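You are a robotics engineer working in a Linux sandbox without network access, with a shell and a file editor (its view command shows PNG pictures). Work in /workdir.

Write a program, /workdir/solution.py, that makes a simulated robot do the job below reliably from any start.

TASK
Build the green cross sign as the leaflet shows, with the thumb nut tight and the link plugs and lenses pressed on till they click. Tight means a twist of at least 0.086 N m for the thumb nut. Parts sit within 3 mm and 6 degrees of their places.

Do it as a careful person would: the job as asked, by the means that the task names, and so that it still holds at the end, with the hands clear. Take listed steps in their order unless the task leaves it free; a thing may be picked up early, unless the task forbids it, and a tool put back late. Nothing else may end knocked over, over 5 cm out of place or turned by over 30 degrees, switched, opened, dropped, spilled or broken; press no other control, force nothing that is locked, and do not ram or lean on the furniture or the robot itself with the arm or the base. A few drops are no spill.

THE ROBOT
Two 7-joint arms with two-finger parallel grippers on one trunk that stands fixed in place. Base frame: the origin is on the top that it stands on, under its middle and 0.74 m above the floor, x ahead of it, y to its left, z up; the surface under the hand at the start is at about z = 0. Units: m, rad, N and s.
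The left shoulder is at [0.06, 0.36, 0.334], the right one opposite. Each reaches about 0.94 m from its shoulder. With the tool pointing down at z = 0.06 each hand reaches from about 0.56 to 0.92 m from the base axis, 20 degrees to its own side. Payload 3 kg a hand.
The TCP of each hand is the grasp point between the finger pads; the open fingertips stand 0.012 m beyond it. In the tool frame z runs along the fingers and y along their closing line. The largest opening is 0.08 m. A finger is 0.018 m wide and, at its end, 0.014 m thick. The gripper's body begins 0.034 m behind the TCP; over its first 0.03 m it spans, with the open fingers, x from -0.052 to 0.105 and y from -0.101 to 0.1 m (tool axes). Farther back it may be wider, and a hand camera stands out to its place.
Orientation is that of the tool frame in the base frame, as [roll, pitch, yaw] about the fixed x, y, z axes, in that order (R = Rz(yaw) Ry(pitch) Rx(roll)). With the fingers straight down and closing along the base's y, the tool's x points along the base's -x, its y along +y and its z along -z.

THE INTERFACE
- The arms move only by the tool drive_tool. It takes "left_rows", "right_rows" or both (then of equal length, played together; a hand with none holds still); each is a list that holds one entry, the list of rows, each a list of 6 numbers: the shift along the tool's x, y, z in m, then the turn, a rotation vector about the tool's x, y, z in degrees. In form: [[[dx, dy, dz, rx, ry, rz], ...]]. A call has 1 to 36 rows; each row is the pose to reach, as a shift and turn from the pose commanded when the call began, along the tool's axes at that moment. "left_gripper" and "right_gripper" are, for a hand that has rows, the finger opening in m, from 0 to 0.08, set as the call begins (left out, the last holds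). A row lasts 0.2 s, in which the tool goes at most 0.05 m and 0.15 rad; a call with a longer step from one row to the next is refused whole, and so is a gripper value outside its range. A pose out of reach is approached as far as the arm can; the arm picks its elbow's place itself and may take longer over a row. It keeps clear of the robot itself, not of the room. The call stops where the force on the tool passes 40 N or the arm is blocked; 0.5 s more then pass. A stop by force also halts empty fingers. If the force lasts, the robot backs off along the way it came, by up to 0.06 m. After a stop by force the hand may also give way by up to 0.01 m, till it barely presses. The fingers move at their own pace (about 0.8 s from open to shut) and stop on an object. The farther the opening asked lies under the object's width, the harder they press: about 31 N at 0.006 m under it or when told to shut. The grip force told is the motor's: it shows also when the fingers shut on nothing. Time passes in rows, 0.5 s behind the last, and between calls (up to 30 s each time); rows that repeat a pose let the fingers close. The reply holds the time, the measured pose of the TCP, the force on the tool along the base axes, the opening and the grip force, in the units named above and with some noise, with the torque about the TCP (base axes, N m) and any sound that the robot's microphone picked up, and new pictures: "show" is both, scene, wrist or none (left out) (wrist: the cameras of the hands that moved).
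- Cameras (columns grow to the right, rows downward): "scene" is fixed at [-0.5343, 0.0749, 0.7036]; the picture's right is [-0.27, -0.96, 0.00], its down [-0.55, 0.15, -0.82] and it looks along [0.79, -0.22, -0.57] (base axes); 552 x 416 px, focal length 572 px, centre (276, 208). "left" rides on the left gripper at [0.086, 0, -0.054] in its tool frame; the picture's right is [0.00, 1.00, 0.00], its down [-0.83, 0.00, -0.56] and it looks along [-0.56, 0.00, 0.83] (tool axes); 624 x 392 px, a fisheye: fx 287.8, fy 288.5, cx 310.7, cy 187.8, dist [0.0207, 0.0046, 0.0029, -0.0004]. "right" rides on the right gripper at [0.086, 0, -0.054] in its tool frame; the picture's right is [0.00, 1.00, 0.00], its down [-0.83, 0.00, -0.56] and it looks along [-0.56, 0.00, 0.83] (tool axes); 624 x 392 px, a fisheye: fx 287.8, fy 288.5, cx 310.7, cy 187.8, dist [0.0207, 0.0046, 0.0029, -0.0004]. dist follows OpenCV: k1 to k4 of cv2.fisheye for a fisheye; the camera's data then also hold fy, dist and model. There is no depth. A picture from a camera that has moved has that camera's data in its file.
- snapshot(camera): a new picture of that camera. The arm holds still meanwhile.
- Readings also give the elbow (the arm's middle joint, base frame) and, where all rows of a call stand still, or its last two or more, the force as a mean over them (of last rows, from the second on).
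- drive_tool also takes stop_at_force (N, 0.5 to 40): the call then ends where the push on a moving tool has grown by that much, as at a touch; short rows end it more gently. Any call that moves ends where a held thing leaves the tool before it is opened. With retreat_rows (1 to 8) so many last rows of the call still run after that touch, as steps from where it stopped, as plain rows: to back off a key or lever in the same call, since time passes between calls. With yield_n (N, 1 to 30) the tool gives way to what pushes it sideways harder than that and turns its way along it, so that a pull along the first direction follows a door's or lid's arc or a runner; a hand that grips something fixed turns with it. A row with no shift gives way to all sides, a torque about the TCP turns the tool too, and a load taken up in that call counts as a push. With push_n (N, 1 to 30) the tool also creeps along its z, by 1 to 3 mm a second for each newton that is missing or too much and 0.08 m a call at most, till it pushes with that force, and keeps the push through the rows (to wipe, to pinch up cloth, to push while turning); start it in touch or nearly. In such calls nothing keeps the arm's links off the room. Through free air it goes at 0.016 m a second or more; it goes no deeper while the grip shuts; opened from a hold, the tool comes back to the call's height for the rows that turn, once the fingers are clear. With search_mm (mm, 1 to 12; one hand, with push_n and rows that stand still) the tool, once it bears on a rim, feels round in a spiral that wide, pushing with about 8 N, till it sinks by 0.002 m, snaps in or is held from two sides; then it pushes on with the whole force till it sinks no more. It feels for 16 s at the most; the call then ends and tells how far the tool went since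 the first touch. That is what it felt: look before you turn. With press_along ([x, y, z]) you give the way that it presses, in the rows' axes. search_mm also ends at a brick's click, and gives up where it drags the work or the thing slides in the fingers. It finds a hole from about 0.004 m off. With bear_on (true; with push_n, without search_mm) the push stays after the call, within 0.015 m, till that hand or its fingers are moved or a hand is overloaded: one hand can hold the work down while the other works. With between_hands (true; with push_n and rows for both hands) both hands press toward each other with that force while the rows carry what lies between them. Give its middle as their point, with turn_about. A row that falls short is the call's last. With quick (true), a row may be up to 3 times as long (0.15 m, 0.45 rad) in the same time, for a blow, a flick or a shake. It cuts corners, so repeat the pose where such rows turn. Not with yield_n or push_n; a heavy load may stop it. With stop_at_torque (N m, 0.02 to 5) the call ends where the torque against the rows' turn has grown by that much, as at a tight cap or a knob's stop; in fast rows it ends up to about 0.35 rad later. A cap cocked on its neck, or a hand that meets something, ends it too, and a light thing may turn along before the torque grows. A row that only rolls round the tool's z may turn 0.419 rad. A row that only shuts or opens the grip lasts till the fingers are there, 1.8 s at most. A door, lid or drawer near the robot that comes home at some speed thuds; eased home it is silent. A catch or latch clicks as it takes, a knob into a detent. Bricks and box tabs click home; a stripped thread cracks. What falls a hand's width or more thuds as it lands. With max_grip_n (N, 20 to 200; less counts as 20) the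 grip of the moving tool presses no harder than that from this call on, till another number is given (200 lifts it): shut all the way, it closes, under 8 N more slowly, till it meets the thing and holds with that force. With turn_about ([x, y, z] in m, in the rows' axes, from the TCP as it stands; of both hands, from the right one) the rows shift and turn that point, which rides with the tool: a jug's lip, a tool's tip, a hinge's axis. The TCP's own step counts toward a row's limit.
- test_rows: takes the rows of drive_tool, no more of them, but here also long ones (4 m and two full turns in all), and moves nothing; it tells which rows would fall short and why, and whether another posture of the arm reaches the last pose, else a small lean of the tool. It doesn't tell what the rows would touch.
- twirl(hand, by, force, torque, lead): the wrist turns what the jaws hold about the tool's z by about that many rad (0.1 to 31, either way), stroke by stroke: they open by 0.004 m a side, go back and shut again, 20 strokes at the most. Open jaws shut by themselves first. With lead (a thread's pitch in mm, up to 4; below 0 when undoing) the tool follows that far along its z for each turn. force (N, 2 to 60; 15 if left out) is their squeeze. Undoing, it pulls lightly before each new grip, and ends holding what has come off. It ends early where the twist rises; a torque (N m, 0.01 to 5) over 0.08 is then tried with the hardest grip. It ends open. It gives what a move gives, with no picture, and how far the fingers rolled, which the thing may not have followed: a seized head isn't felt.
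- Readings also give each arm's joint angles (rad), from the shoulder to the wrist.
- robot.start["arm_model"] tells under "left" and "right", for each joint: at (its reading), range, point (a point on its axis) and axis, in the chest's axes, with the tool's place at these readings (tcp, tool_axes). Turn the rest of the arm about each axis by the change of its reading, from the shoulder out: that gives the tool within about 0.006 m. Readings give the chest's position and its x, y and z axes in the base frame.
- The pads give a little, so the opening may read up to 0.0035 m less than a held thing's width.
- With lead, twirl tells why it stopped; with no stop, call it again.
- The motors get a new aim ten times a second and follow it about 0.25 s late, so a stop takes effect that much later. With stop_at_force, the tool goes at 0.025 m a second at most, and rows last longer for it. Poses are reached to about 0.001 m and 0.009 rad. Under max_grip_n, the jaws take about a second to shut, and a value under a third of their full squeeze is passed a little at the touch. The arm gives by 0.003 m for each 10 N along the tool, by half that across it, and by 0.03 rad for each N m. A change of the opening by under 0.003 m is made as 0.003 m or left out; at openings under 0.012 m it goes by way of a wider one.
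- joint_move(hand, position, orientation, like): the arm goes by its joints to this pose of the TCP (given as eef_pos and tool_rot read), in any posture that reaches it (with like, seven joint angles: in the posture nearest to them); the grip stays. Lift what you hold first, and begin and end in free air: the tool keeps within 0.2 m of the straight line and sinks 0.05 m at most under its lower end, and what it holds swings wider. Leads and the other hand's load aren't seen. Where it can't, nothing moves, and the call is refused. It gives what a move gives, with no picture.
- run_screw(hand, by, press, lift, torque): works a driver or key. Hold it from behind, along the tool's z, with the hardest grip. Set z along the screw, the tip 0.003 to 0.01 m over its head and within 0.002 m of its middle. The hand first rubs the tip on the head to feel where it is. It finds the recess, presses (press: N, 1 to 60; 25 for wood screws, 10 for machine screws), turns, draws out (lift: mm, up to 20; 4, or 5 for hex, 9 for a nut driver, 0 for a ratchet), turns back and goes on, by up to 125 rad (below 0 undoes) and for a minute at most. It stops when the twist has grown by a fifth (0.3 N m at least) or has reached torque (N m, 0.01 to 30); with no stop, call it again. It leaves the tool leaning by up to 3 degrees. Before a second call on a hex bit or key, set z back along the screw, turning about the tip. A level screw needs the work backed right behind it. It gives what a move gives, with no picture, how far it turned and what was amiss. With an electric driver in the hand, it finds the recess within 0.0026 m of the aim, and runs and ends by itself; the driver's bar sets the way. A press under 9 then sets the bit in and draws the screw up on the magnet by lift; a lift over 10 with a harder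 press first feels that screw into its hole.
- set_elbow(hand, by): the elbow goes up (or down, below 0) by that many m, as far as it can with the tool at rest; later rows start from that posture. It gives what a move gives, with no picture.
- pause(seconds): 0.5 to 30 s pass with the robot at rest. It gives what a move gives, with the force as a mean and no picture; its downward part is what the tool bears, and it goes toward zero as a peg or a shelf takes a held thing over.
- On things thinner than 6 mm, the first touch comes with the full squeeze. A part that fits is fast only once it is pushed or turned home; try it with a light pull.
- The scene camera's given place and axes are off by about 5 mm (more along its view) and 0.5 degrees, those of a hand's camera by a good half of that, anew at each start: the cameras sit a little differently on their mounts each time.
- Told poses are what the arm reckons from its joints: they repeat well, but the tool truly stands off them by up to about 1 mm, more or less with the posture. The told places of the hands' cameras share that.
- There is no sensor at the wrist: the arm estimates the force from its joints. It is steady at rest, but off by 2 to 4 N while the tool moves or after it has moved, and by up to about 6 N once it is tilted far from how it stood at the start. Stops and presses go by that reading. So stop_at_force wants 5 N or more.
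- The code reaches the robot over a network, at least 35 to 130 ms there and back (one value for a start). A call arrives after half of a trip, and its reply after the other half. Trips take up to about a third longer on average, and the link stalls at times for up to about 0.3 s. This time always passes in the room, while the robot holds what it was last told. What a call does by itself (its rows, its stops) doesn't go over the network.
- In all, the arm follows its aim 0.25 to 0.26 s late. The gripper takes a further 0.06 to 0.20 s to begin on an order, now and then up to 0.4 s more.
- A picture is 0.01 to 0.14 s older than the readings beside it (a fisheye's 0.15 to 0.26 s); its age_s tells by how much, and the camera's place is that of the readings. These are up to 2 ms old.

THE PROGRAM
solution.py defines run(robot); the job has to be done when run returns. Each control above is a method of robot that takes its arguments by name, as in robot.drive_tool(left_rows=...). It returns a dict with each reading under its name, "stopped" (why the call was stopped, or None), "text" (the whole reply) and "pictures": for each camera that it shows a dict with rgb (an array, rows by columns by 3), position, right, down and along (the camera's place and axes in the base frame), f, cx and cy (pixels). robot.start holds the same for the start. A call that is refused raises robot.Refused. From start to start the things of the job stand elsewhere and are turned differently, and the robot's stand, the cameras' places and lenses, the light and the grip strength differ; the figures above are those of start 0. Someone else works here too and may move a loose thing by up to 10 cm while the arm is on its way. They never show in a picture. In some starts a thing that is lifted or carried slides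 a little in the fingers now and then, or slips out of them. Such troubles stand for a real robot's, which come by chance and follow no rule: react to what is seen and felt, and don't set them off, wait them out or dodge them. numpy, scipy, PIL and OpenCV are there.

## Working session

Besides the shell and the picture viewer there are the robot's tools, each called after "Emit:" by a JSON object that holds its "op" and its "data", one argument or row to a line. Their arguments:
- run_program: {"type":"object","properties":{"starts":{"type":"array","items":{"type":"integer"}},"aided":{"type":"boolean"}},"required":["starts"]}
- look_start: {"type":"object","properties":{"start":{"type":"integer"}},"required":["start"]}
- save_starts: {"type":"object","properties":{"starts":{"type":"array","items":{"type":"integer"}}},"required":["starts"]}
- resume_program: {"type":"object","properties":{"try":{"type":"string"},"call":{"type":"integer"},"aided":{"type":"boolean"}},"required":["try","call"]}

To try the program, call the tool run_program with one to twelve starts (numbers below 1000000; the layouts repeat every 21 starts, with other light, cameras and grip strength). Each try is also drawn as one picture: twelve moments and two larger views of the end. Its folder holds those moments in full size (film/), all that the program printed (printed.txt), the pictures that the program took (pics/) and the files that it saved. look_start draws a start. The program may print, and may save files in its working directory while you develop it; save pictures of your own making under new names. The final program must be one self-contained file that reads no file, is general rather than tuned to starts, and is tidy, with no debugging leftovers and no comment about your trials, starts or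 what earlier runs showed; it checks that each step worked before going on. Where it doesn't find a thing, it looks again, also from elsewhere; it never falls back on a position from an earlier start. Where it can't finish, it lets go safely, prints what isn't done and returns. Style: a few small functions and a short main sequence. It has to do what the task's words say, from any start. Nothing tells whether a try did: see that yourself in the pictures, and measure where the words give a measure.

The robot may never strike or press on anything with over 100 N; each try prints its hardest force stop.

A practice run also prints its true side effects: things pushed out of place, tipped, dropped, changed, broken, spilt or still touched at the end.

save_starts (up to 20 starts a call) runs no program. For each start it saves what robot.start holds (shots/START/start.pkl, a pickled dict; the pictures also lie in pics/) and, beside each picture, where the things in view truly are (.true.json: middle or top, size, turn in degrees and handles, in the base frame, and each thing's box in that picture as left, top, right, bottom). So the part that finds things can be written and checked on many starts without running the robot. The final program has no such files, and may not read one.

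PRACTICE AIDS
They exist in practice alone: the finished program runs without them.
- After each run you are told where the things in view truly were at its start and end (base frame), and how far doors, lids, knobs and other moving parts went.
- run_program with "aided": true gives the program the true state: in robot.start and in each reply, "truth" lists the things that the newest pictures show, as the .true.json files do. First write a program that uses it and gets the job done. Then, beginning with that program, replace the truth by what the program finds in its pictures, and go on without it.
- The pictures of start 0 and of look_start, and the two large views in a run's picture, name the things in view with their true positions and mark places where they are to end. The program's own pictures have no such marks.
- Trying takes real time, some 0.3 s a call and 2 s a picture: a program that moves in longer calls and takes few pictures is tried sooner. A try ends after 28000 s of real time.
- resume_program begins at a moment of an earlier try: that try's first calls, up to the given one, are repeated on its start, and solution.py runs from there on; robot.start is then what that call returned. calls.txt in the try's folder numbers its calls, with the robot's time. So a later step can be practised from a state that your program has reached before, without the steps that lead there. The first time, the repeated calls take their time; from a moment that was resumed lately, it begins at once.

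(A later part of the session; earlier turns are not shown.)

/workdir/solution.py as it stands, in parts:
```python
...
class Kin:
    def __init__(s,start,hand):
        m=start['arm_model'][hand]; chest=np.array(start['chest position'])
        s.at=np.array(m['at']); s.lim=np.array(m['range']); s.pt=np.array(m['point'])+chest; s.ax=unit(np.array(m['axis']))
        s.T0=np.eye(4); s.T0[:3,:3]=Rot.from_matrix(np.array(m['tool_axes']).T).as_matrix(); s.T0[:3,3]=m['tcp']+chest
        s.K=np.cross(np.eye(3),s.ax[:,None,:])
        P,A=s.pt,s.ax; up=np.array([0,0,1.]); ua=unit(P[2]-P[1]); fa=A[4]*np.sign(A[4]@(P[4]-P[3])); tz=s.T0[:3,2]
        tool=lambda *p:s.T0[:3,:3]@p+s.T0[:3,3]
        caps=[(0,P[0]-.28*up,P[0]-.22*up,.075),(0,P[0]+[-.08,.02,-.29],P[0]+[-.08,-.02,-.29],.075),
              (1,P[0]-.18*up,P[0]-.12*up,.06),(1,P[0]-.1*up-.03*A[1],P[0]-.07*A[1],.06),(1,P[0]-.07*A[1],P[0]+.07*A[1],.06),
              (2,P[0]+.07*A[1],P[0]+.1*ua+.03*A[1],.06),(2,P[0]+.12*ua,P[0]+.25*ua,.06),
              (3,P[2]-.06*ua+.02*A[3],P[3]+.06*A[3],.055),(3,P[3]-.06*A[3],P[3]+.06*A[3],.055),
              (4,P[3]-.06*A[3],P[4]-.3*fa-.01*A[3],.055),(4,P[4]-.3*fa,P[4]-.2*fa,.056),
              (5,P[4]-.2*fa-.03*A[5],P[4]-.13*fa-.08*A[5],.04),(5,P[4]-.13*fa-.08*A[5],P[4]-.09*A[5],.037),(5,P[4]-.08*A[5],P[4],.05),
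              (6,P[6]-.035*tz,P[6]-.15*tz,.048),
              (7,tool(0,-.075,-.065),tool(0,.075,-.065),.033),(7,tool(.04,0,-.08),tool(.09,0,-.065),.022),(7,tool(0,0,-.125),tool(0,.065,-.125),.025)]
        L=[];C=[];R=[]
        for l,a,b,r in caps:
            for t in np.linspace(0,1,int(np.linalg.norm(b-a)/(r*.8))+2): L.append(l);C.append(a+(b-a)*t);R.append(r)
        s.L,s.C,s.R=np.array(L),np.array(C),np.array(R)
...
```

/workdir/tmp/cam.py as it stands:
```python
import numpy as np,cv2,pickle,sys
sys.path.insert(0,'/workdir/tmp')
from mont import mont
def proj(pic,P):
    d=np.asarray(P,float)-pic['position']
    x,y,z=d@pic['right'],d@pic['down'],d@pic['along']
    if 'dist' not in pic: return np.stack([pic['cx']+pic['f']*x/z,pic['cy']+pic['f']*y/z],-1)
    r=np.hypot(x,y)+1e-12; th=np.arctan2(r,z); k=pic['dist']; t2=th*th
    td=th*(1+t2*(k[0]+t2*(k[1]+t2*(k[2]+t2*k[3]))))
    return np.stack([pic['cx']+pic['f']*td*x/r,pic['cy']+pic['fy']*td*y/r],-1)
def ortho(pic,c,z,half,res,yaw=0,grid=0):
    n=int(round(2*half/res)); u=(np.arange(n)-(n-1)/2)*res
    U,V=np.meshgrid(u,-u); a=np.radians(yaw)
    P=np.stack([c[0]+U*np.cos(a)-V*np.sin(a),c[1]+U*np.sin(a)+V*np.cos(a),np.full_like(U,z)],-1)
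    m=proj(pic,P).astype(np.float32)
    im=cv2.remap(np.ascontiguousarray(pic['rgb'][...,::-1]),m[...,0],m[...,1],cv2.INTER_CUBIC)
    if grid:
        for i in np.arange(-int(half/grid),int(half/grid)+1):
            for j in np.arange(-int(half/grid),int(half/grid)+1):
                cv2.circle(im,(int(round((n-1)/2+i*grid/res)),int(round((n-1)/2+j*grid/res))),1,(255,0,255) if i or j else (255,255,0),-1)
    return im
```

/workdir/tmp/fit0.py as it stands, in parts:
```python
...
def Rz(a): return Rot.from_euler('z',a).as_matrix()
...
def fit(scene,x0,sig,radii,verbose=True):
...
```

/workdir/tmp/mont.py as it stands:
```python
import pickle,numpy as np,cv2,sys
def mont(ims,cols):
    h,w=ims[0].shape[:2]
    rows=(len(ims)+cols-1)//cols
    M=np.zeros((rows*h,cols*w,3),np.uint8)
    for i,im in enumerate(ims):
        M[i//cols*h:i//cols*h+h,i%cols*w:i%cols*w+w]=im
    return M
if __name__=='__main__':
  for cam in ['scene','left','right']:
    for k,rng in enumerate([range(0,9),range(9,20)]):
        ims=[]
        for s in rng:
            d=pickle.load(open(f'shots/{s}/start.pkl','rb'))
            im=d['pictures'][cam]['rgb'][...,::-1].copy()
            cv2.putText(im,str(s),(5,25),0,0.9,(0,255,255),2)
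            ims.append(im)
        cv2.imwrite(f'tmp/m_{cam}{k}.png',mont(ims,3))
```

View /workdir/tmp/a.png

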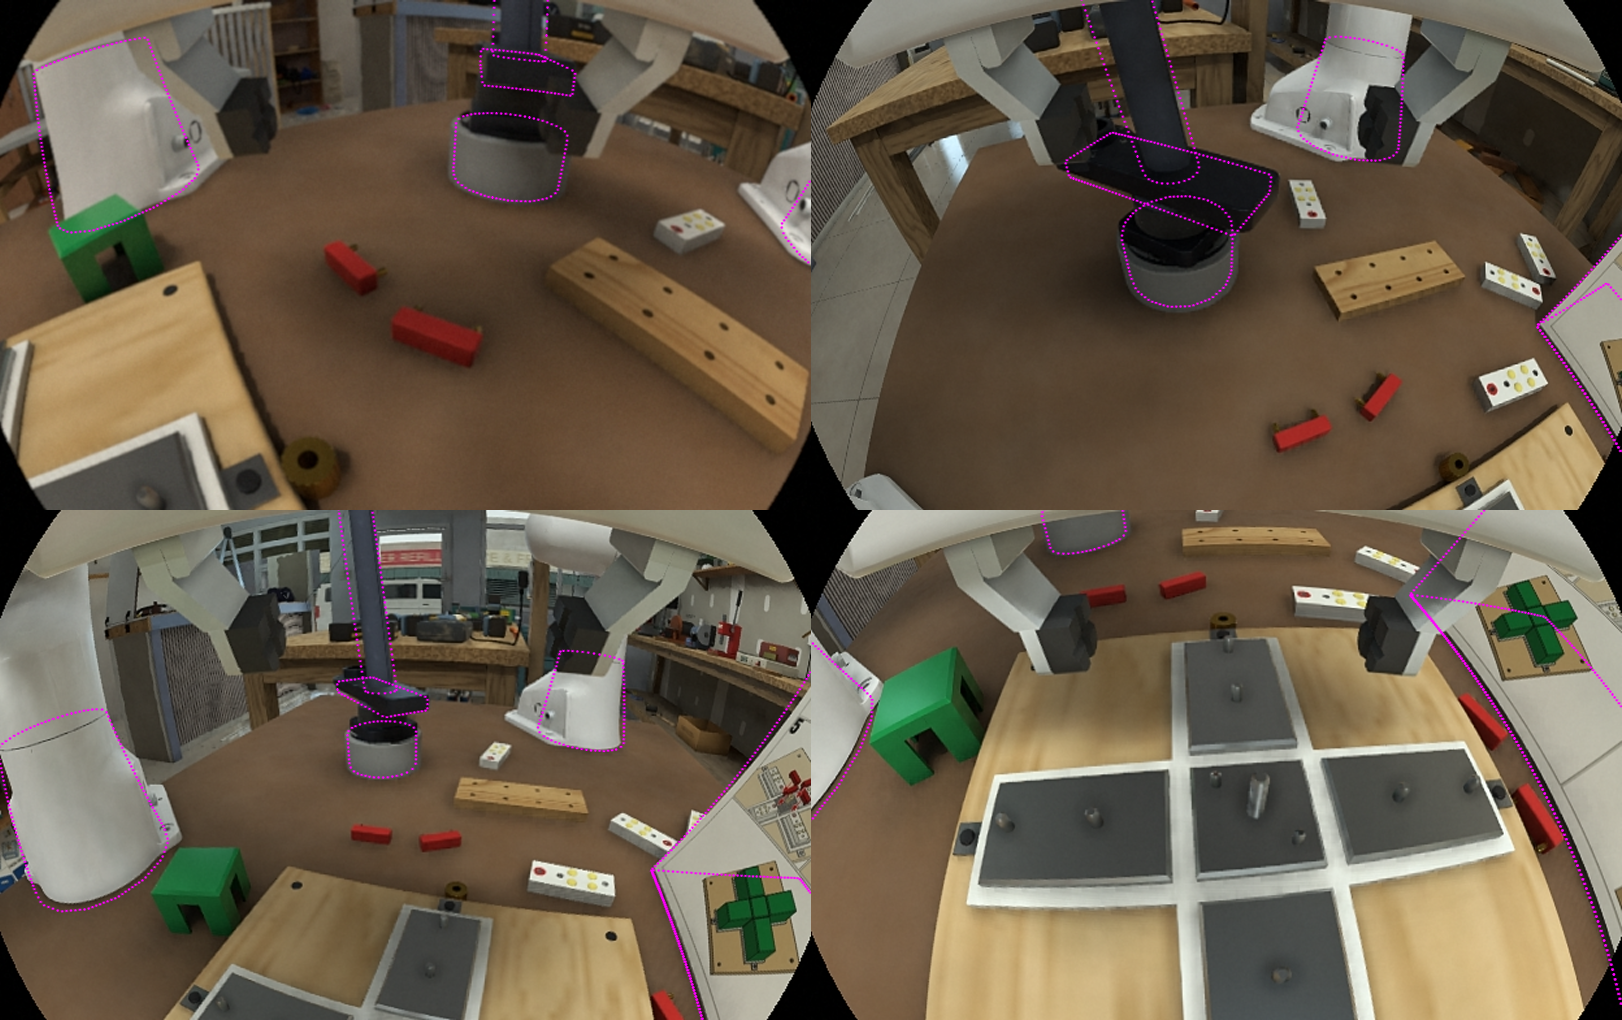

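```bash
cd /workdir; mkdir -p src; cat > src/a_geom.py <<'E'
"""Builds the green cross sign: driver block, thumb nut, light modules, link plugs, lenses.

Poses are 4 x 4 matrices in the base frame, lengths in m and angles in rad, unless a name says otherwise.
"""
import itertools
from dataclasses import dataclass, field

import cv2
import numpy as np
from scipy import ndimage
from scipy.sparse.csgraph import dijkstra
from scipy.spatial.distance import cdist
from scipy.spatial.transform import Rotation

MM = 0.001
DEG = np.pi / 180


class Setback(Exception):
    """A step did not work; it may be tried again."""


# ---------------------------------------------------------------- geometry

def shift(x=0.0, y=0.0, z=0.0):
    pose = np.eye(4)
    pose[:3, 3] = x, y, z
    return pose


def turn(axes, angles):
    pose = np.eye(4)
    pose[:3, :3] = Rotation.from_euler(axes, angles).as_matrix()
    return pose


def to_pose(step):
    """The pose of a shift and a rotation vector."""
    pose = shift(*step[:3])
    pose[:3, :3] = Rotation.from_rotvec(step[3:]).as_matrix()
    return pose


def step_between(a, b):
    """The shift and rotation vector from pose a to pose b, in the axes of a."""
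    relative = inv(a) @ b
    return np.r_[relative[:3, 3], Rotation.from_matrix(relative[:3, :3]).as_rotvec()]


def apply(pose, points):
    return points @ np.swapaxes(pose[..., :3, :3], -1, -2) + pose[..., None, :3, 3]


def norm(vectors):
    return np.linalg.norm(vectors, axis=-1)


def unit(vectors):
    return vectors / (norm(vectors)[..., None] + 1e-12)


def line(a, b, stride=0.03):
    """Evenly spaced poses after a, up to b."""
    step = step_between(a, b)
    count = int(max(norm(step[:3]) / stride, norm(step[3:]) / 0.12)) + 1
    return [a @ to_pose(step * i / count) for i in range(1, count + 1)]


def rod(a, b, radius):
    """Balls (x, y, z, radius) that fill a capsule."""
    a, b = np.array(a, float), np.array(b, float)
    count = int(np.ceil(norm(b - a) / radius * 1.2)) + 1
    return np.c_[np.linspace(a, b, count), np.full(count, radius)]


def moved(pose, balls):
    centres = apply(pose, balls[:, :3])
    return np.concatenate([centres, np.broadcast_to(balls[:, 3:], centres.shape[:-1] + (1,))], -1)


def gap_to_balls(balls, others):
    flat = balls.reshape(-1, 4)
    return ((cdist(flat[:, :3], others[:, :3]) - others[:, 3]).min(1) - flat[:, 3]).reshape(balls.shape[:-1])


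def gap_to_box(balls, box):
    pose, size = box
    beyond = abs(apply(inv(pose), balls[..., :3])) - np.asarray(size) / 2
    return norm(np.maximum(beyond, 0)) + np.minimum(beyond.max(-1), 0) - balls[..., 3]


inv = np.linalg.inv
DOWN = turn("y", np.pi)
E
cat > src/b_arm.py <<'E'


# ---------------------------------------------------------------- the robot

MAST = np.vstack([rod((0, 0, 0.015), (0, 0, 0.03), 0.05), rod((0, 0, 0.1), (-0.17, 0, 0.7), 0.028),
                  *[rod((-0.08, y, 0.095), (0.055, y, 0.095), 0.017) for y in (-0.015, 0.015)],
                  rod((-0.15, -0.05, 0.72), (-0.15, 0.05, 0.72), 0.07)])
PALM = np.vstack([rod((0, -0.072, -0.069), (0, 0.072, -0.069), 0.033),
                  rod((0, -0.083, -0.052), (0, 0.083, -0.052), 0.02),
                  rod((0, -0.065, -0.125), (0, 0.065, -0.125), 0.026),
                  rod((-0.033, 0, -0.07), (-0.033, 0, -0.06), 0.024),
                  rod((0.04, 0, -0.085), (0.095, 0, -0.063), 0.021)])
FINGER = np.vstack([*[rod((-0.006, y, z), (0.006, y, z), 0.0035) for y in (0.0035, 0.011) for z in (0.008, 0)],
                    rod((0, 0.012, -0.012), (0, 0.017, -0.028), 0.011)])


def hand_balls(opening):
    finger = FINGER + [0, opening / 2, 0, 0]
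    return np.vstack([PALM, finger, finger * [1, -1, 1, 1]])


class Arm:
    """One arm: its kinematics, its latest readings and its controls."""

    def __init__(self, robot, side):
        self.robot, self.side = robot, side
        model, chest = robot.start["arm_model"][side], np.array(robot.start["chest position"])
        self.zero, self.limits = np.array(model["at"]), np.array(model["range"])
        self.points, self.axes = model["point"] + chest, unit(np.array(model["axis"]))
        self.tool = shift(*(model["tcp"] + chest))
        self.tool[:3, :3] = Rotation.from_matrix(np.transpose(model["tool_axes"])).as_matrix()
        self.shapes = self.link_shapes()
        self.mount = np.eye(4)
        self.load = np.zeros((0, 4))
        self.read(robot.start)
        self.aim = self.pose

    def link_shapes(self):
        """Balls for the foot and the six links before the hand, in the posture of the arm model."""
        shoulder, _, upper, elbow, wrist, _, flange = self.points
        up, rise, out = np.array([0, 0, 1.0]), unit(upper - shoulder), self.tool[:3, 2]
        fore = self.axes[4] * np.sign(self.axes[4] @ (wrist - elbow))
        a2, a4, a6 = self.axes[1::2]
        rods = [[(shoulder - 0.32 * up, shoulder - 0.32 * up - [0.08, 0, 0], 0.08),
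                 (shoulder - 0.26 * up, shoulder - 0.27 * up - [0.06, 0, 0], 0.069),
                 (shoulder - 0.22 * up, shoulder - 0.14 * up, 0.06)],
                [(shoulder - 0.1 * up - 0.03 * a2, shoulder - 0.07 * a2, 0.06),
                 (shoulder - 0.03 * a2, shoulder + 0.03 * a2, 0.06)],
                [(shoulder + 0.07 * a2, shoulder + 0.1 * rise + 0.03 * a2, 0.06),
                 (shoulder + 0.14 * rise, shoulder + 0.23 * rise, 0.06)],
                [(upper - 0.06 * rise + 0.02 * a4, elbow + 0.06 * a4, 0.055),
                 (elbow - 0.02 * a4, elbow + 0.02 * a4, 0.055)],
                [(elbow - 0.06 * a4, wrist - 0.3 * fore - 0.01 * a4, 0.055),
                 (wrist - 0.27 * fore, wrist - 0.21 * fore, 0.056)],
                [(wrist - 0.2 * fore - 0.03 * a6, wrist - 0.13 * fore - 0.08 * a6, 0.04),
                 (wrist - 0.1 * fore - 0.085 * a6, wrist - 0.09 * a6, 0.037), (wrist - 0.08 * a6, wrist, 0.05)],
                [(flange - 0.035 * out, flange - 0.15 * out, 0.048)]]
        return [np.vstack([rod(*r) for r in link]) for link in rods]

    def links(self, postures):
        """How the foot and each link have moved from the arm model, for each posture."""
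        turns = Rotation.from_rotvec(((postures - self.zero)[..., None] * self.axes).reshape(-1, 3))
        turns = turns.as_matrix().reshape(-1, 7, 3, 3)
        frames = np.tile(np.eye(4), (len(turns), 8, 1, 1))
        frames[:, 1:, :3, :3] = turns
        frames[:, 1:, :3, 3] = self.points - (turns @ self.points[..., None])[..., 0]
        for i in range(1, 8):
            frames[:, i] = frames[:, i - 1] @ frames[:, i]
        return frames

    def balls(self, postures, hand=None):
        """For the foot, each link and the hand: its balls in each posture."""
        frames = self.links(postures)
        hand = np.vstack([hand_balls(self.width), self.load]) if hand is None else hand
        return [moved(frames[:, i], shape) for i, shape in enumerate(self.shapes + [moved(self.tool, hand)])]

    def jacobian(self, postures):
        frames = self.links(postures)
        tool = frames[:, 7] @ self.tool
        axes = (frames[:, 1:, :3, :3] @ self.axes[..., None])[..., 0]
        points = (frames[:, 1:, :3, :3] @ self.points[..., None])[..., 0] + frames[:, 1:, :3, 3]
        return tool, np.concatenate([np.cross(axes, tool[:, None, :3, 3] - points), 0.3 * axes], 2)

    def solve(self, pose, postures):
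        """The postures next to the given ones that put the tool at the pose, and which of them get there."""
        for _ in range(40):
            tool, slopes = self.jacobian(postures)
            twist = Rotation.from_matrix(pose[:3, :3] @ np.swapaxes(tool[:, :3, :3], 1, 2)).as_rotvec()
            error = np.c_[pose[:3, 3] - tool[:, :3, 3], 0.3 * twist]
            if abs(error).max() < 1e-4:
                break
            damped = np.swapaxes(slopes, 1, 2) @ slopes + 1e-4 * np.eye(6)
            change = (slopes @ np.linalg.solve(damped, error[..., None]))[..., 0]
            change /= np.maximum(1, abs(change).max(1, keepdims=True) / 0.4)
            postures = np.clip(postures + change, *self.limits.T)
        return postures, norm(error) < 0.5 * MM

    def seeds(self, pose):
        """Postures of many kinds from which to solve for the pose."""
        way = pose[:3, 3] - 0.2 * pose[:3, 2] - self.points[0]
        bearing = np.arctan2(way[1], way[0]) * self.axes[0, 2]
        return np.array([[bearing + swing, 0.4, -swing, 2.3, roll, 0.7, spin] for swing in (-1.3, -0.6, 0, 0.6, 1.3)
                         for roll in (-1.5, 0, 1.5) for spin in (-2.7, -0.8, 1.1)])

    def read(self, reply):
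        self.pose = shift(*reply[f"{self.side}_eef_pos"]) @ turn("xyz", reply[f"{self.side}_tool_rot"])
        self.posture = np.array(reply[f"{self.side}_joint angles"])
        self.width = reply[f"{self.side}_width"]
        self.force = np.array(reply[f"{self.side}_ft_force"])
        return reply

    def rows(self, poses):
        rows = [step_between(self.aim, pose) / [1, 1, 1, DEG, DEG, DEG] for pose in poses]
        return {f"{self.side}_rows": [np.array(rows).tolist()]}

    def drive(self, poses, opening=None, **options):
        if opening is not None:
            options[f"{self.side}_gripper"] = float(np.clip(opening, 0, 0.08))
        reply = self.read(self.robot.drive_tool(**self.rows(poses), **options))
        on_course = norm(self.pose[:3, 3] - poses[-1][:3, 3]) < 2 * MM
        self.aim = poses[-1] if on_course and not reply["stopped"] and "push_n" not in options else self.pose
        return reply

    def move(self, pose, stride=0.03, **options):
        return self.drive(line(self.aim, pose, stride), **options)

    def grip(self, opening, **options):
        return self.drive([self.aim], opening, **options)

    def swing(self, pose, posture):
        angles = Rotation.from_matrix(pose[:3, :3]).as_euler("xyz")
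        reply = self.read(self.robot.joint_move(hand=self.side, position=pose[:3, 3].tolist(),
                                                orientation=angles.tolist(), like=posture.tolist()))
        self.aim = self.pose if reply["stopped"] else pose
        if reply["stopped"]:
            raise Setback(f"the {self.side} arm was stopped: {reply['stopped']}")
E
cat > src/dev.py <<'E'


import pickle, time, io
LOG = open('log.txt', 'w')
def log(*a):
    print(*[np.round(x, 4).tolist() if isinstance(x, (np.ndarray, float)) else x for x in a], file=LOG, flush=True)
class Spy:
    def __init__(s, robot): s.r = robot; s.n = 0; s.start = robot.start; s.Refused = robot.Refused; s.last = dict(robot.start); s.pics = open('pics.pkl', 'wb')
    def __getattr__(s, name):
        def f(**kw):
            s.n += 1
            side = kw.get('hand') or kw.get('camera') or ('left' if 'left_rows' in kw else 'right')
            short = {k: (np.round(v[0][-1], 4).tolist() + [len(v[0])] if k.endswith('rows') else np.round(v, 3).tolist() if not isinstance(v, str) else v) for k, v in kw.items()}
            try: r = getattr(s.r, name)(**kw)
            except s.Refused as e:
                log('#', s.n, name, short, 'REFUSED', e); raise
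            s.last.update(r)
            extra = ' | '.join(l for l in r['text'].split('\n') if not l.startswith(('left_', 'right_', 'chest', 'clock', 'taken', 'left joints', 'right joints')))
            if 'clock' in r and side != 'scene': log('#', s.n, r['clock'], name, short, '->', r[side + '_eef_pos'], 'F', r[side + '_ft_force'], 'M', r[side + '_moment'], 'w', r[side + '_width'], r[side + '_grasp_force'], 'q', r[side + '_joint angles'], r['stopped'], extra)
            else: log('#', s.n, name, short, extra)
            for c, p in r.get('pictures', {}).items():
                pickle.dump(dict(n=s.n, cam=c, pic=p, truth=r.get('truth'), state={k: v for k, v in s.last.items() if k not in ('pictures', 'text', 'truth')}), s.pics); s.pics.flush()
            return r
        return f
E
cat > tmp/e_survey.py <<'E'
def run(robot):
    robot=Spy(robot)
    L,R=Arm(robot,'left'),Arm(robot,'right')
    def go(a,pose):
        q,ok=a.solve(pose,a.seeds(pose)); q=q[ok]
        m=np.minimum(q-a.limits[:,0],a.limits[:,1]-q).min(1)
        c=abs(q[:,2])+abs(q[:,4])+0.1*abs(q-a.posture).max(1)+10*(m<0.1)
        a.swing(pose,q[np.argmin(c)])
    def view(a,x,y,z,h,t):
        go(a,shift(x,y,z)@turn('z',h*DEG)@turn('y',t*DEG)@DOWN); a.drive([a.aim]); robot.snapshot(camera=a.side)
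    for a in (L,R): a.move(shift(z=max(0,0.36-a.pose[2,3]))@a.pose)
    view(R,.42,-.52,.33,-15,15)
    view(R,.66,-.3,.33,0,15)
    view(L,.42,.2,.33,-30,15)
    view(L,.18,.1,.33,-170,15)
    go(L,shift(.35,.45,.38)@DOWN)
    view(R,.42,-.15,.33,35,15)
    view(R,.2,-.06,.33,110,15)
    view(R,.33,-.15,.14,120,0)
    view(R,.35,-.2,.14,-50,0)
    go(R,shift(.3,-.6,.36)@turn('z',-45*DEG)@DOWN)
    view(L,.25,-.17,.33,-140,15)
    view(L,.33,-.17,.14,-150,0)
    view(L,.35,-.15,.14,20,0)
E
cat src/a_geom.py src/b_arm.py src/dev.py tmp/e_survey.py > solution.py
```

```text
(no output)
```

Emit:
{"op": "run_program", "data": {
  "starts": [18,5],
  "aided": true
}}

```text
start 18: the program ran to its end; ended at 45 s after 37 calls; force stops 0; side effects: none; picture: runs/008_start18/film.png
truly, at the start (base frame, m): driver block middle [0.189, -0.044, 0.006], turned 96.0 degrees; light module middle [0.068, -0.135, 0.006], turned -44.0 degrees; light module middle [0.387, -0.045, 0.006], turned -160.0 degrees; light module middle [0.52, 0.022, 0.006], turned -166.0 degrees; light module middle [0.47, -0.065, 0.006], turned -90.0 degrees; thumb nut middle [0.301, -0.131, 0.007], turned -84.0 degrees; square lens middle [0.335, -0.53, 0.021], turned -86.0 degrees; link plug middle [0.396, -0.117, 0.006], turned 67.0 degrees; long lens middle [0.24, -0.483, 0.021], turned -1.0 degrees; link plug middle [0.127, -0.238, 0.006], turned -23.0 degrees; long lens middle [0.136, -0.507, 0.021], turned 123.0 degrees; link plug middle [0.411, 0.117, 0.006], turned -8.0 degrees; long lens middle [0.431, -0.449, 0.021], turned 14.0 degrees; link plug middle [0.287, -0.037, 0.006], turned -79.0 degrees; long lens middle [0.427, -0.547, 0.021], turned 180.0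 degrees; side panel middle [0.336, -0.626, 0.046], turned -180.0 degrees
truly, at the end (base frame, m): driver block middle [0.189, -0.044, 0.006], turned 96.0 degrees; light module middle [0.068, -0.135, 0.006], turned -44.0 degrees; light module middle [0.387, -0.045, 0.006], turned -160.0 degrees; light module middle [0.52, 0.022, 0.006], turned -166.0 degrees; light module middle [0.47, -0.065, 0.006], turned -90.0 degrees; thumb nut middle [0.301, -0.131, 0.007], turned -84.0 degrees; square lens middle [0.335, -0.53, 0.021], turned -86.0 degrees; link plug middle [0.396, -0.117, 0.006], turned 67.0 degrees; long lens middle [0.24, -0.483, 0.021], turned -1.0 degrees; link plug middle [0.127, -0.238, 0.006], turned -23.0 degrees; long lens middle [0.136, -0.507, 0.021], turned 123.0 degrees; link plug middle [0.411, 0.117, 0.006], turned -8.0 degrees; long lens middle [0.431, -0.449, 0.021], turned 14.0 degrees; link plug middle [0.287, -0.037, 0.006], turned -79.0 degrees; long lens middle [0.427, -0.547, 0.021], turned 180.0 degrees; plug block middle [0.381, 0.035, 0.006], turned -90.0 degrees

start 5: the program crashed; ended at 16 s after 15 calls; force stops 0; side effects: none; picture: runs/008_start5/film.png
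truly, at the start (base frame, m): driver block middle [0.147, -0.13, 0.006], turned 90.0 degrees; light module middle [0.15, -0.241, 0.006], turned 103.0 degrees; light module middle [0.235, -0.014, 0.006], turned -39.0 degrees; light module middle [0.255, 0.048, 0.006], turned -68.0 degrees; light module middle [0.308, 0.074, 0.006], turned -45.0 degrees; thumb nut middle [0.044, -0.228, 0.007], turned 47.0 degrees; square lens middle [0.463, -0.345, 0.021], turned -131.0 degrees; link plug middle [0.111, 0.142, 0.006], turned -176.0 degrees; long lens middle [0.244, -0.335, 0.021], turned 153.0 degrees; long lens middle [0.395, -0.428, 0.021], turned 49.0 degrees; link plug middle [0.193, -0.053, 0.006], turned 135.0 degrees; long lens middle [0.571, -0.244, 0.021], turned 58.0 degrees; link plug middle [0.325, 0.192, 0.006], turned 81.0 degrees; long lens middle [0.631, -0.303, 0.021], turned 45.0 degrees; sign leaflet middle [0.553, 0.009, 0.133], turned -45.0 degrees; side panel middle [0.61, -0.418, 0.046], turned -135.0 degrees
truly, at the end (base frame, m): driver block middle [0.147, -0.13, 0.006], turned 90.0 degrees; light module middle [0.15, -0.241, 0.006], turned 103.0 degrees; light module middle [0.235, -0.014, 0.006], turned -39.0 degrees; light module middle [0.255, 0.048, 0.006], turned -68.0 degrees; light module middle [0.308, 0.074, 0.006], turned -45.0 degrees; thumb nut middle [0.044, -0.228, 0.007], turned 47.0 degrees; square lens middle [0.463, -0.345, 0.021], turned -131.0 degrees; link plug middle [0.111, 0.142, 0.006], turned -176.0 degrees; long lens middle [0.244, -0.335, 0.021], turned 153.0 degrees; link plug middle [0.096, 0.014, 0.006], turned -53.0 degrees; long lens middle [0.395, -0.428, 0.021], turned 49.0 degrees; link plug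 middle [0.193, -0.053, 0.006], turned 135.0 degrees; long lens middle [0.571, -0.244, 0.021], turned 58.0 degrees; link plug middle [0.325, 0.192, 0.006], turned 81.0 degrees; long lens middle [0.631, -0.303, 0.021], turned 45.0 degrees; side panel middle [0.61, -0.418, 0.046], turned -135.0 degrees
Traceback (most recent call last):
  File "solution.py", line 269, in run
    go(L,shift(.35,.45,.38)@DOWN)
    ~~^^^^^^^^^^^^^^^^^^^^^^^^^^^
  File "solution.py", line 261, in go
    a.swing(pose,q[np.argmin(c)])
    ~~~~~~~^^^^^^^^^^^^^^^^^^^^^^
  File "solution.py", line 229, in swing
    raise Setback(f"the {self.side} arm was stopped: {reply['stopped']}")
<run_path>.Setback: the left arm was stopped: stopped (left hand): the arm was blocked; the commanded pose is now the measured one
```

```bash
cd /workdir; cat >> tmp/cam.py <<'E'
def load(f):
    out=[]
    with open(f,'rb') as h:
        while True:
            try: out.append(pickle.load(h))
            except EOFError: return out
E
cat > tmp/v.py <<'E'
from cam import *
P=load('runs/008_start18/pics.pkl');Q=load('runs/008_start5/pics.pkl')
cv2.imwrite('tmp/a.png',mont([P[i]['pic']['rgb'][::-1,::-1,::-1] for i in (0,1,2,3,4,5,8)]+[Q[i]['pic']['rgb'][::-1,::-1,::-1] for i in (0,1)],3))
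E
python3 tmp/v.py
```

```text
(no output)
```

View /workdir/tmp/a.png

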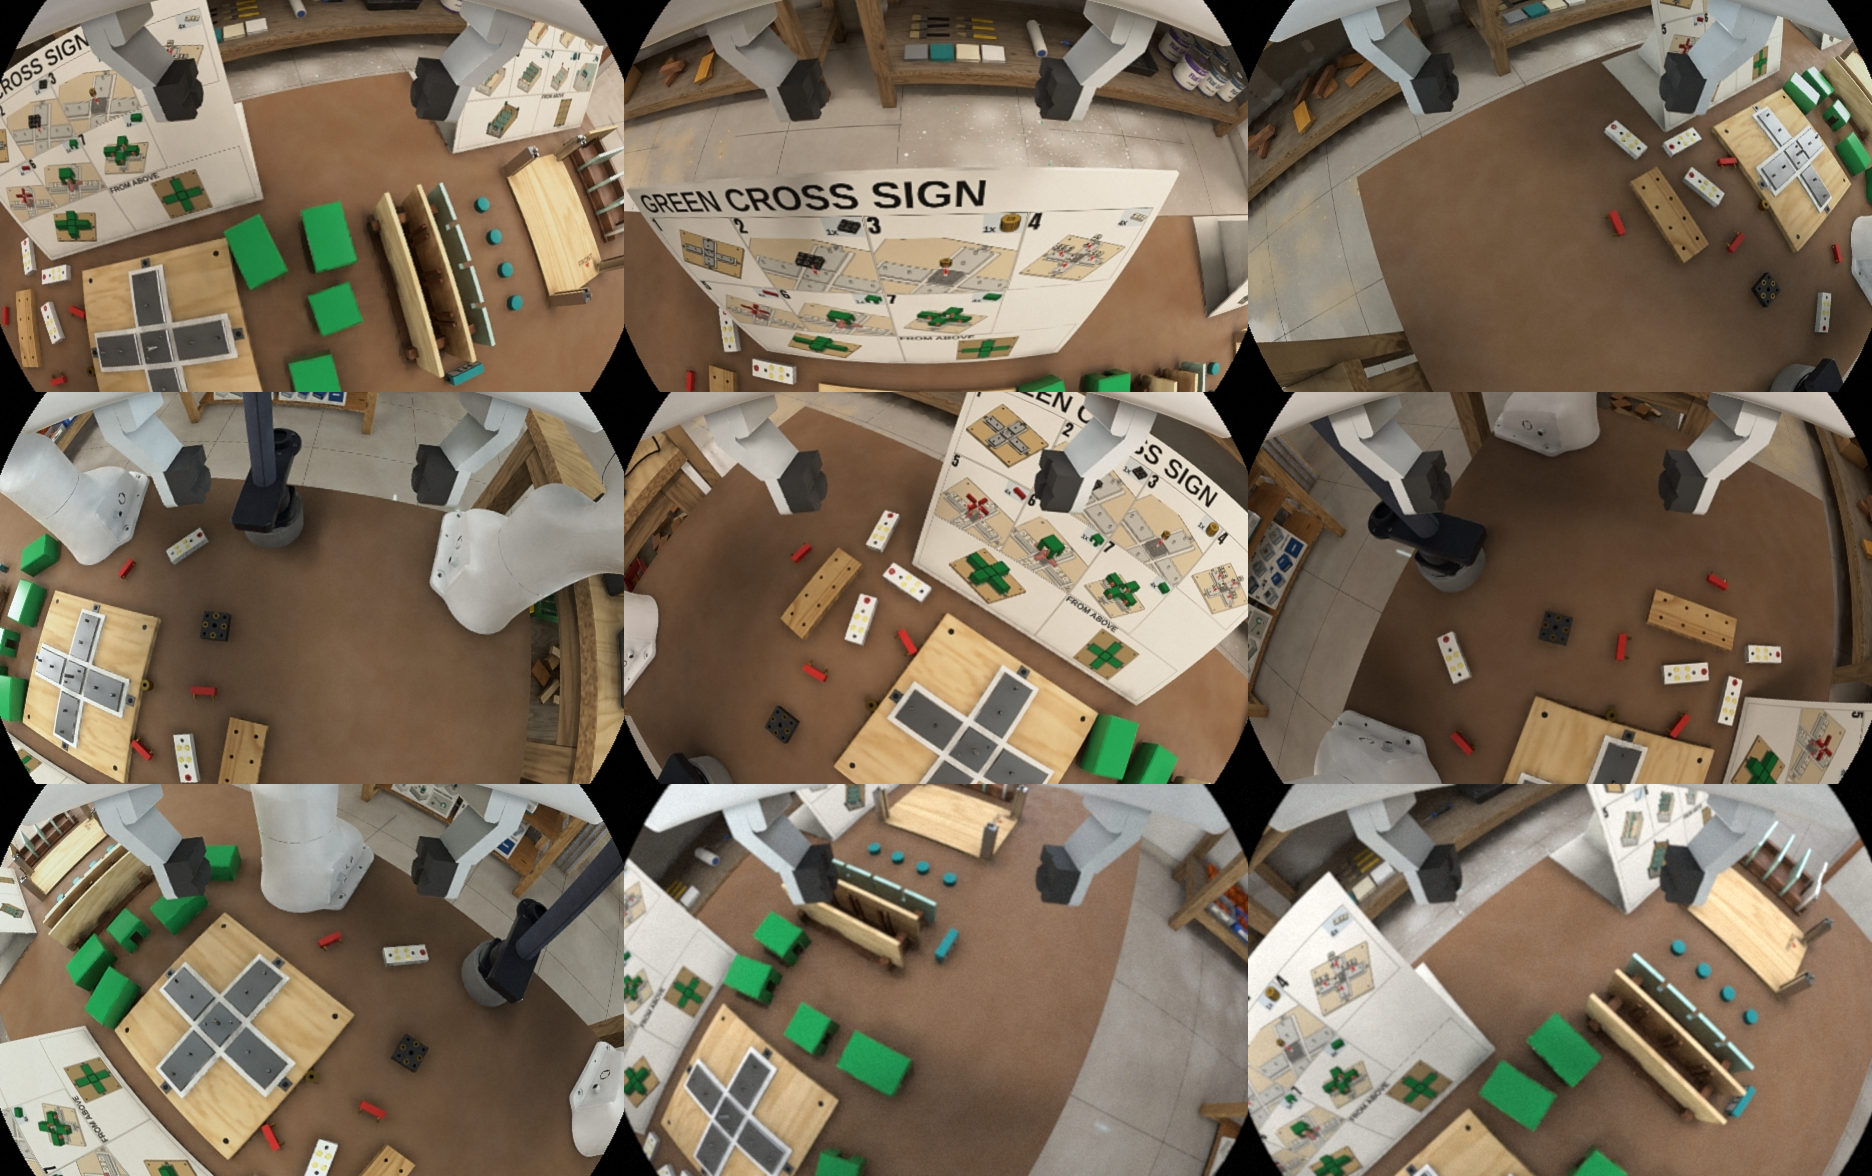

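```bash
cd /workdir; tail -5 runs/008_start5/log.txt | cut -c1-420; sed -n 12,15p runs/008_start18/log.txt | cut -c1-420; ls runs/008_start5/film
```

```text
# 11 snapshot {'camera': 'left'} 
# 12 12.6 joint_move {'hand': 'left', 'position': [0.18, 0.1, 0.33], 'orientation': [3.142, -0.262, 0.175], 'like': [1.278, -0.904, 0.012, 2.851, -0.272, 1.178, -1.579]} -> [0.18, 0.1005, 0.33] F [0.3, 0.1, -0.4] M [-0.01, 0.07, -0.08] w 0.08 0.0 q [1.267, -0.909, 0.023, 2.855, -0.262, 1.175, -1.587] None 
# 13 13.4 drive_tool {'left_rows': [0.0, 0.0, 0.0, 0.0, -0.0, 0.0, 1]} -> [0.18, 0.1004, 0.33] F [0.3, -0.4, -0.4] M [0.06, 0.14, -0.09] w 0.08 0.0 q [1.267, -0.908, 0.023, 2.854, -0.262, 1.176, -1.587] None 
# 14 snapshot {'camera': 'left'} 
# 15 16.0 joint_move {'hand': 'left', 'position': [0.35, 0.45, 0.38], 'orientation': [3.142, 0.0, 3.142], 'like': [-0.325, -0.825, 0.019, 2.663, 0.015, 1.303, -0.315]} -> [0.2655, 0.1553, 0.3411] F [0.4, 0.2, -0.3] M [0.02, 0.09, -0.06] w 0.08 0.1 q [0.941, -0.885, -0.038, 2.803, -0.236, 1.218, -1.23] stopped (left hand): the arm was blocked; the commanded pose is now the measured one the left upper arm leant on some
# 12 13.1 joint_move {'hand': 'left', 'position': [0.18, 0.1, 0.33], 'orientation': [3.142, -0.262, 0.175], 'like': [1.28, -0.906, 0.011, 2.852, -0.272, 1.18, -1.578]} -> [0.1801, 0.1001, 0.3298] F [1.2, 1.7, -0.3] M [-0.3, 0.19, 0.1] w 0.0799 0.0 q [1.264, -0.906, 0.024, 2.854, -0.258, 1.176, -1.592] None 
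# 13 13.8 drive_tool {'left_rows': [0.0, 0.0, 0.0, 0.0, -0.0, 0.0, 1]} -> [0.1801, 0.1, 0.3298] F [1.1, 1.7, -0.3] M [-0.29, 0.18, 0.09] w 0.0799 0.0 q [1.264, -0.906, 0.024, 2.852, -0.258, 1.176, -1.59] None 
# 14 snapshot {'camera': 'left'} 
# 15 17.2 joint_move {'hand': 'left', 'position': [0.35, 0.45, 0.38], 'orientation': [3.142, 0.0, 3.142], 'like': [-0.326, -0.827, 0.02, 2.664, 0.015, 1.304, -0.316]} -> [0.3499, 0.4501, 0.3795] F [1.3, 0.7, -1.9] M [-0.11, 0.14, 0.07] w 0.0799 0.2 q [-0.305, -0.827, 0.002, 2.665, 0.005, 1.302, -0.307] None 
00_0s.png
01_0s.png
02_6s.png
03_6s.png
04_6s.png
05_6s.png
06_13s.png
07_13s.png
08_13s.png
09_13s.png
10_16s.png
11_16s.png
```

```bash
cd /workdir; tail -1 runs/008_start5/log.txt | cut -c380-; cat > tmp/v.py <<'E'
from cam import *
Q=load('runs/008_start5/pics.pkl'); P=load('runs/008_start18/pics.pkl')
cv2.imwrite('tmp/a.png',mont([Q[i]['pic']['rgb'][::-1,::-1,::-1] for i in (2,3)],2))
E
python3 tmp/v.py
```

```text
ured one the left upper arm leant on something, up to 43 N | stops so far: 1 | stopped (left hand): the arm was blocked; the commanded pose is now the measured one
```

View /workdir/tmp/a.png

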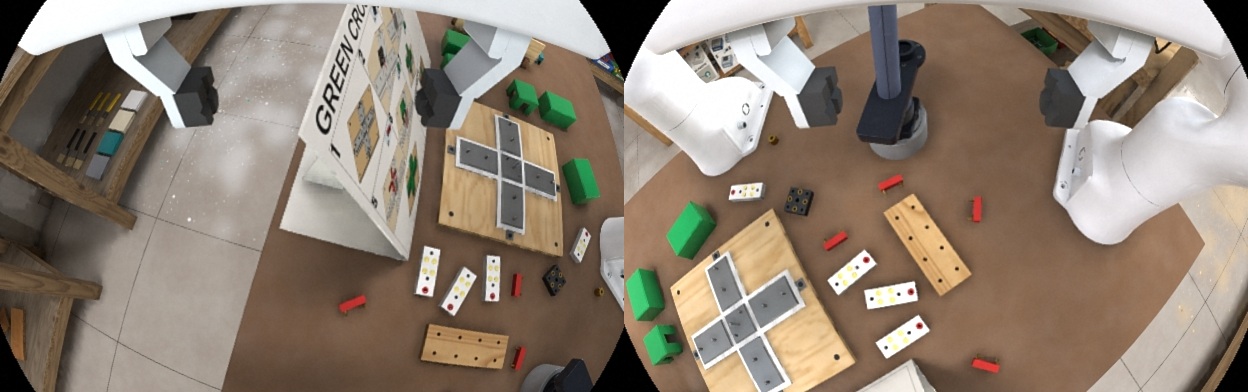

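```bash
cd /workdir; cat > tmp/e.py <<'E'
def run(robot):
    robot=Spy(robot)
    L,R=Arm(robot,'left'),Arm(robot,'right')
    def go(a,pose):
        q,ok=a.solve(pose,a.seeds(pose)); q=q[ok]
        m=np.minimum(q-a.limits[:,0],a.limits[:,1]-q).min(1)
        c=abs(q[:,2])+abs(q[:,4])+0.1*abs(q-a.posture).max(1)+10*(m<0.1)
        a.swing(pose,q[np.argmin(c)])
    def view(a,x,y,z,h,t):
        go(a,shift(x,y,z)@turn('z',h*DEG)@turn('y',t*DEG)@DOWN); a.drive([a.aim]); robot.snapshot(camera=a.side)
    for a in (L,R): a.move(shift(z=max(0,0.36-a.pose[2,3]))@a.pose)
    go(L,shift(.5,.3,.36)@DOWN)
    view(R,.25,.05,.35,120,-35)
    view(R,.1,.15,.35,110,-35)
    go(R,shift(.5,-.5,.36)@DOWN)
    view(L,.25,-.1,.35,-120,-35)
E
cat src/a_geom.py src/b_arm.py src/dev.py tmp/e.py > solution.py
```

```text
(no output)
```

Emit:
{"op": "run_program", "data": {
  "starts": [5,18]
}}

```text
start 5: the program ran to its end; ended at 17 s after 13 calls; force stops 0; side effects: none; picture: runs/009_start5/film.png
truly, at the start (base frame, m): driver block middle [0.147, -0.13, 0.006], turned 90.0 degrees; light module middle [0.15, -0.241, 0.006], turned 103.0 degrees; light module middle [0.235, -0.014, 0.006], turned -39.0 degrees; light module middle [0.255, 0.048, 0.006], turned -68.0 degrees; light module middle [0.308, 0.074, 0.006], turned -45.0 degrees; thumb nut middle [0.044, -0.228, 0.007], turned 47.0 degrees; square lens middle [0.463, -0.345, 0.021], turned -131.0 degrees; link plug middle [0.111, 0.142, 0.006], turned -176.0 degrees; long lens middle [0.244, -0.335, 0.021], turned 153.0 degrees; long lens middle [0.395, -0.428, 0.021], turned 49.0 degrees; link plug middle [0.193, -0.053, 0.006], turned 135.0 degrees; long lens middle [0.571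, -0.244, 0.021], turned 58.0 degrees; link plug middle [0.325, 0.192, 0.006], turned 81.0 degrees; long lens middle [0.631, -0.303, 0.021], turned 45.0 degrees; sign leaflet middle [0.553, 0.009, 0.133], turned -45.0 degrees; side panel middle [0.61, -0.418, 0.046], turned -135.0 degrees
truly, at the end (base frame, m): driver block middle [0.147, -0.13, 0.006], turned 90.0 degrees; light module middle [0.15, -0.241, 0.006], turned 103.0 degrees; light module middle [0.235, -0.014, 0.006], turned -39.0 degrees; light module middle [0.255, 0.048, 0.006], turned -68.0 degrees; light module middle [0.308, 0.074, 0.006], turned -45.0 degrees; thumb nut middle [0.044, -0.228, 0.007], turned 47.0 degrees; square lens middle [0.463, -0.345, 0.021], turned -131.0 degrees; link plug middle [0.111, 0.142, 0.006], turned -176.0 degrees; long lens middle [0.244, -0.335, 0.021], turned 153.0 degrees; link plug middle [0.096, 0.014, 0.006], turned -53.0 degrees; long lens middle [0.395, -0.428, 0.021], turned 49.0 degrees; link plug middle [0.193, -0.053, 0.006], turned 135.0 degrees; long lens middle [0.571, -0.244, 0.021], turned 58.0 degrees; link plug middle [0.325, 0.192, 0.006], turned 81.0 degrees; long lens middle [0.631, -0.303, 0.021], turned 45.0 degrees; side panel middle [0.61, -0.418, 0.046], turned -135.0 degrees

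start 18: the program ran to its end; ended at 19 s after 13 calls; force stops 0; side effects: none; picture: runs/009_start18/film.png
truly, at the start (base frame, m): driver block middle [0.189, -0.044, 0.006], turned 96.0 degrees; light module middle [0.068, -0.135, 0.006], turned -44.0 degrees; light module middle [0.387, -0.045, 0.006], turned -160.0 degrees; light module middle [0.52, 0.022, 0.006], turned -166.0 degrees; light module middle [0.47, -0.065, 0.006], turned -90.0 degrees; thumb nut middle [0.301, -0.131, 0.007], turned -84.0 degrees; square lens middle [0.335, -0.53, 0.021], turned -86.0 degrees; link plug middle [0.396, -0.117, 0.006], turned 67.0 degrees; long lens middle [0.24, -0.483, 0.021], turned -1.0 degrees; link plug middle [0.127, -0.238, 0.006], turned -23.0 degrees; long lens middle [0.136, -0.507, 0.021], turned 123.0 degrees; link plug middle [0.411, 0.117, 0.006], turned -8.0 degrees; long lens middle [0.431, -0.449, 0.021], turned 14.0 degrees; link plug middle [0.287, -0.037, 0.006], turned -79.0 degrees; long lens middle [0.427, -0.547, 0.021], turned 180.0 degrees; side panel middle [0.336, -0.626, 0.046], turned -180.0 degrees
truly, at the end (base frame, m): driver block middle [0.189, -0.044, 0.006], turned 96.0 degrees; light module middle [0.068, -0.135, 0.006], turned -44.0 degrees; light module middle [0.387, -0.045, 0.006], turned -160.0 degrees; light module middle [0.52, 0.022, 0.006], turned -166.0 degrees; light module middle [0.47, -0.065, 0.006], turned -90.0 degrees; thumb nut middle [0.301, -0.131, 0.007], turned -84.0 degrees; square lens middle [0.335, -0.53, 0.021], turned -86.0 degrees; link plug middle [0.396, -0.117, 0.006], turned 67.0 degrees; long lens middle [0.24, -0.483, 0.021], turned -1.0 degrees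; link plug middle [0.127, -0.238, 0.006], turned -23.0 degrees; long lens middle [0.136, -0.507, 0.021], turned 123.0 degrees; link plug middle [0.411, 0.117, 0.006], turned -8.0 degrees; long lens middle [0.431, -0.449, 0.021], turned 14.0 degrees; link plug middle [0.287, -0.037, 0.006], turned -79.0 degrees; long lens middle [0.427, -0.547, 0.021], turned 180.0 degrees; side panel middle [0.336, -0.626, 0.046], turned -180.0 degrees
```

```bash
cd /workdir; cat > tmp/v.py <<'E'
from cam import *
Q=load('runs/009_start5/pics.pkl'); P=load('runs/009_start18/pics.pkl')
ims=[]
for p in Q+P:
    im=p['pic']['rgb'][...,::-1].copy()
    for (x,y),col in (((-.085,.56),(255,0,255)),((-.2,.36),(0,255,255)),((.06,.62),(255,255,0)),((-.2,-.36),(0,255,255)),((.06,-.62),(255,255,0))):
        for z in np.arange(0,.61,.05):
            d=np.array([x,y,z])-p['pic']['position']
            if d@p['pic']['along']>0: cv2.circle(im,tuple(proj(p['pic'],[x,y,z]).astype(int).tolist()),2,col,-1)
    ims.append(im[::-1,::-1])
cv2.imwrite('tmp/a.png',mont(ims,3))
E
python3 tmp/v.py
```

```text
(no output)
```

View /workdir/tmp/a.png

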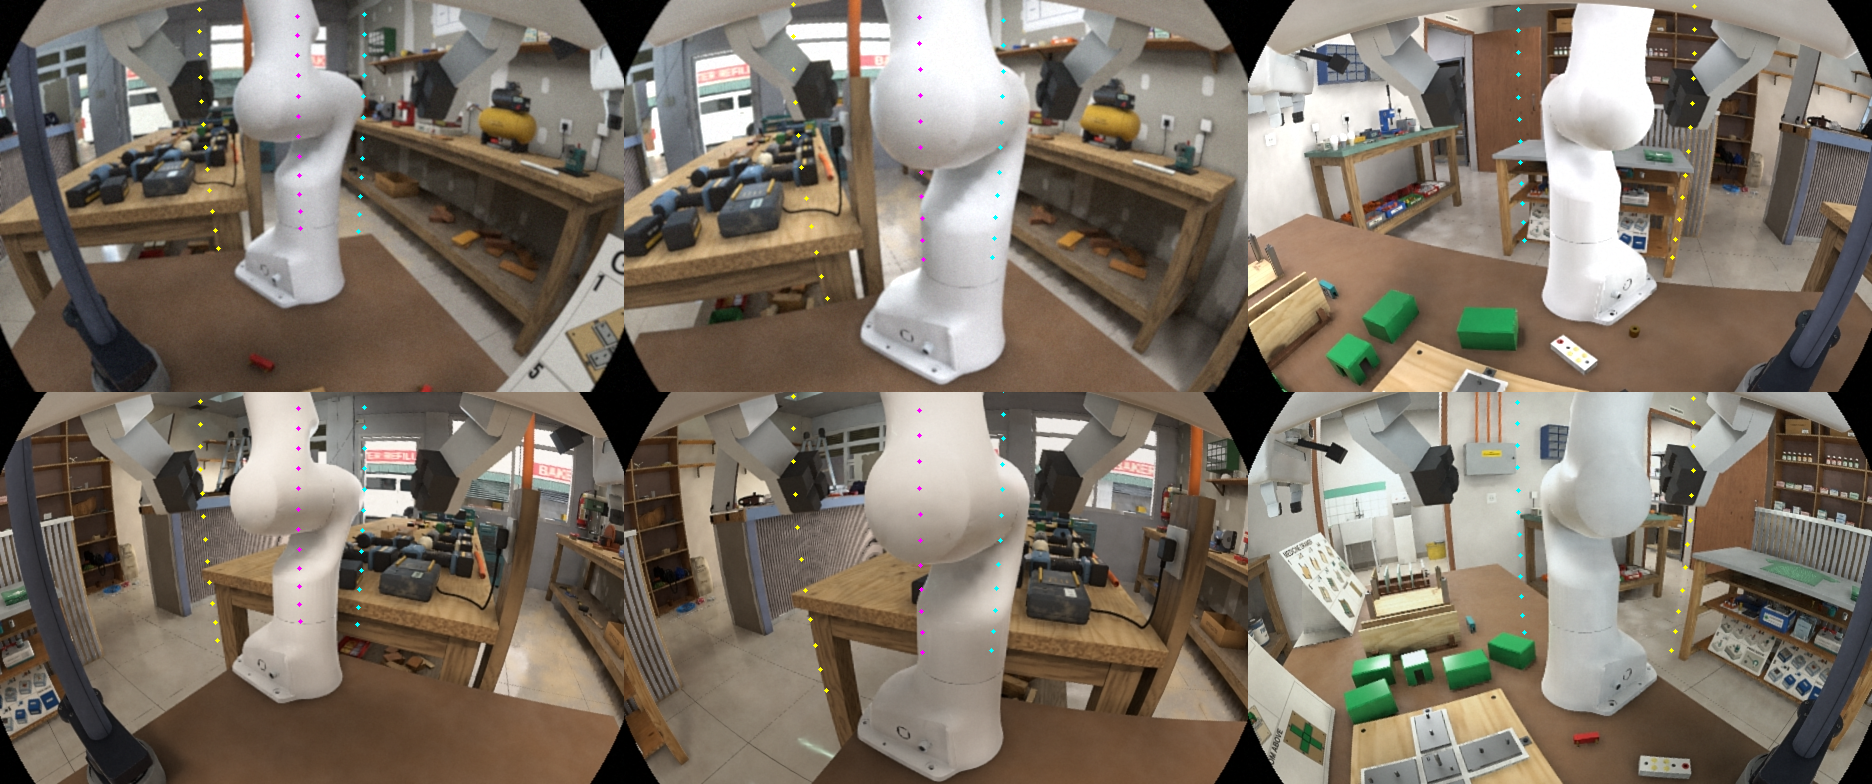

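```bash
cd /workdir; cat > tmp/v.py <<'E'
from fit0 import *
for s,pts in ((5,[(250,50),(229,45)]),(18,[(529,60),(572,68)])):
    Q=load(f'runs/009_start{s}/pics.pkl')
    r=least_squares(lambda x:np.concatenate([proj(Q[i]['pic'],[x[0],x[1],x[2+i]])-[623-p[0],391-p[1]] for i,p in enumerate(pts)]),[0,.6,.5,.5]); print(s,r.x.round(3))
# leaflet lean
for s,c,a,idx in ((5,(.553,.009),-45,(0,1,2)),(18,(.6,-.27),-90,(0,1,4))):
    Q=load(f'runs/008_start{s}/pics.pkl')
    def scene(x):
        V=np.array([[i*x[5],y,z] for i in(1,-1) for y,z in((-.0965,0.002),(x[3],x[4]))])@Rz(x[2]).T+[x[0],x[1],0]
        return [(Q[i]['pic'],[(V,(0,0,1))]) for i in idx]
    print(fit(scene,[*c,np.radians(a),.0,.265,.21],[.1]*6,[40,30,20,15,10,5,3],False)[0].round(3))
E
python3 tmp/v.py
```

```text
5 [-0.234  0.56   0.48   0.462]
18 [0.421 0.576 0.454 0.445]
[ 0.602 -0.036 -0.79   0.014  0.288  0.149]
[ 0.601 -0.262 -1.543 -0.002  0.271  0.208]
```

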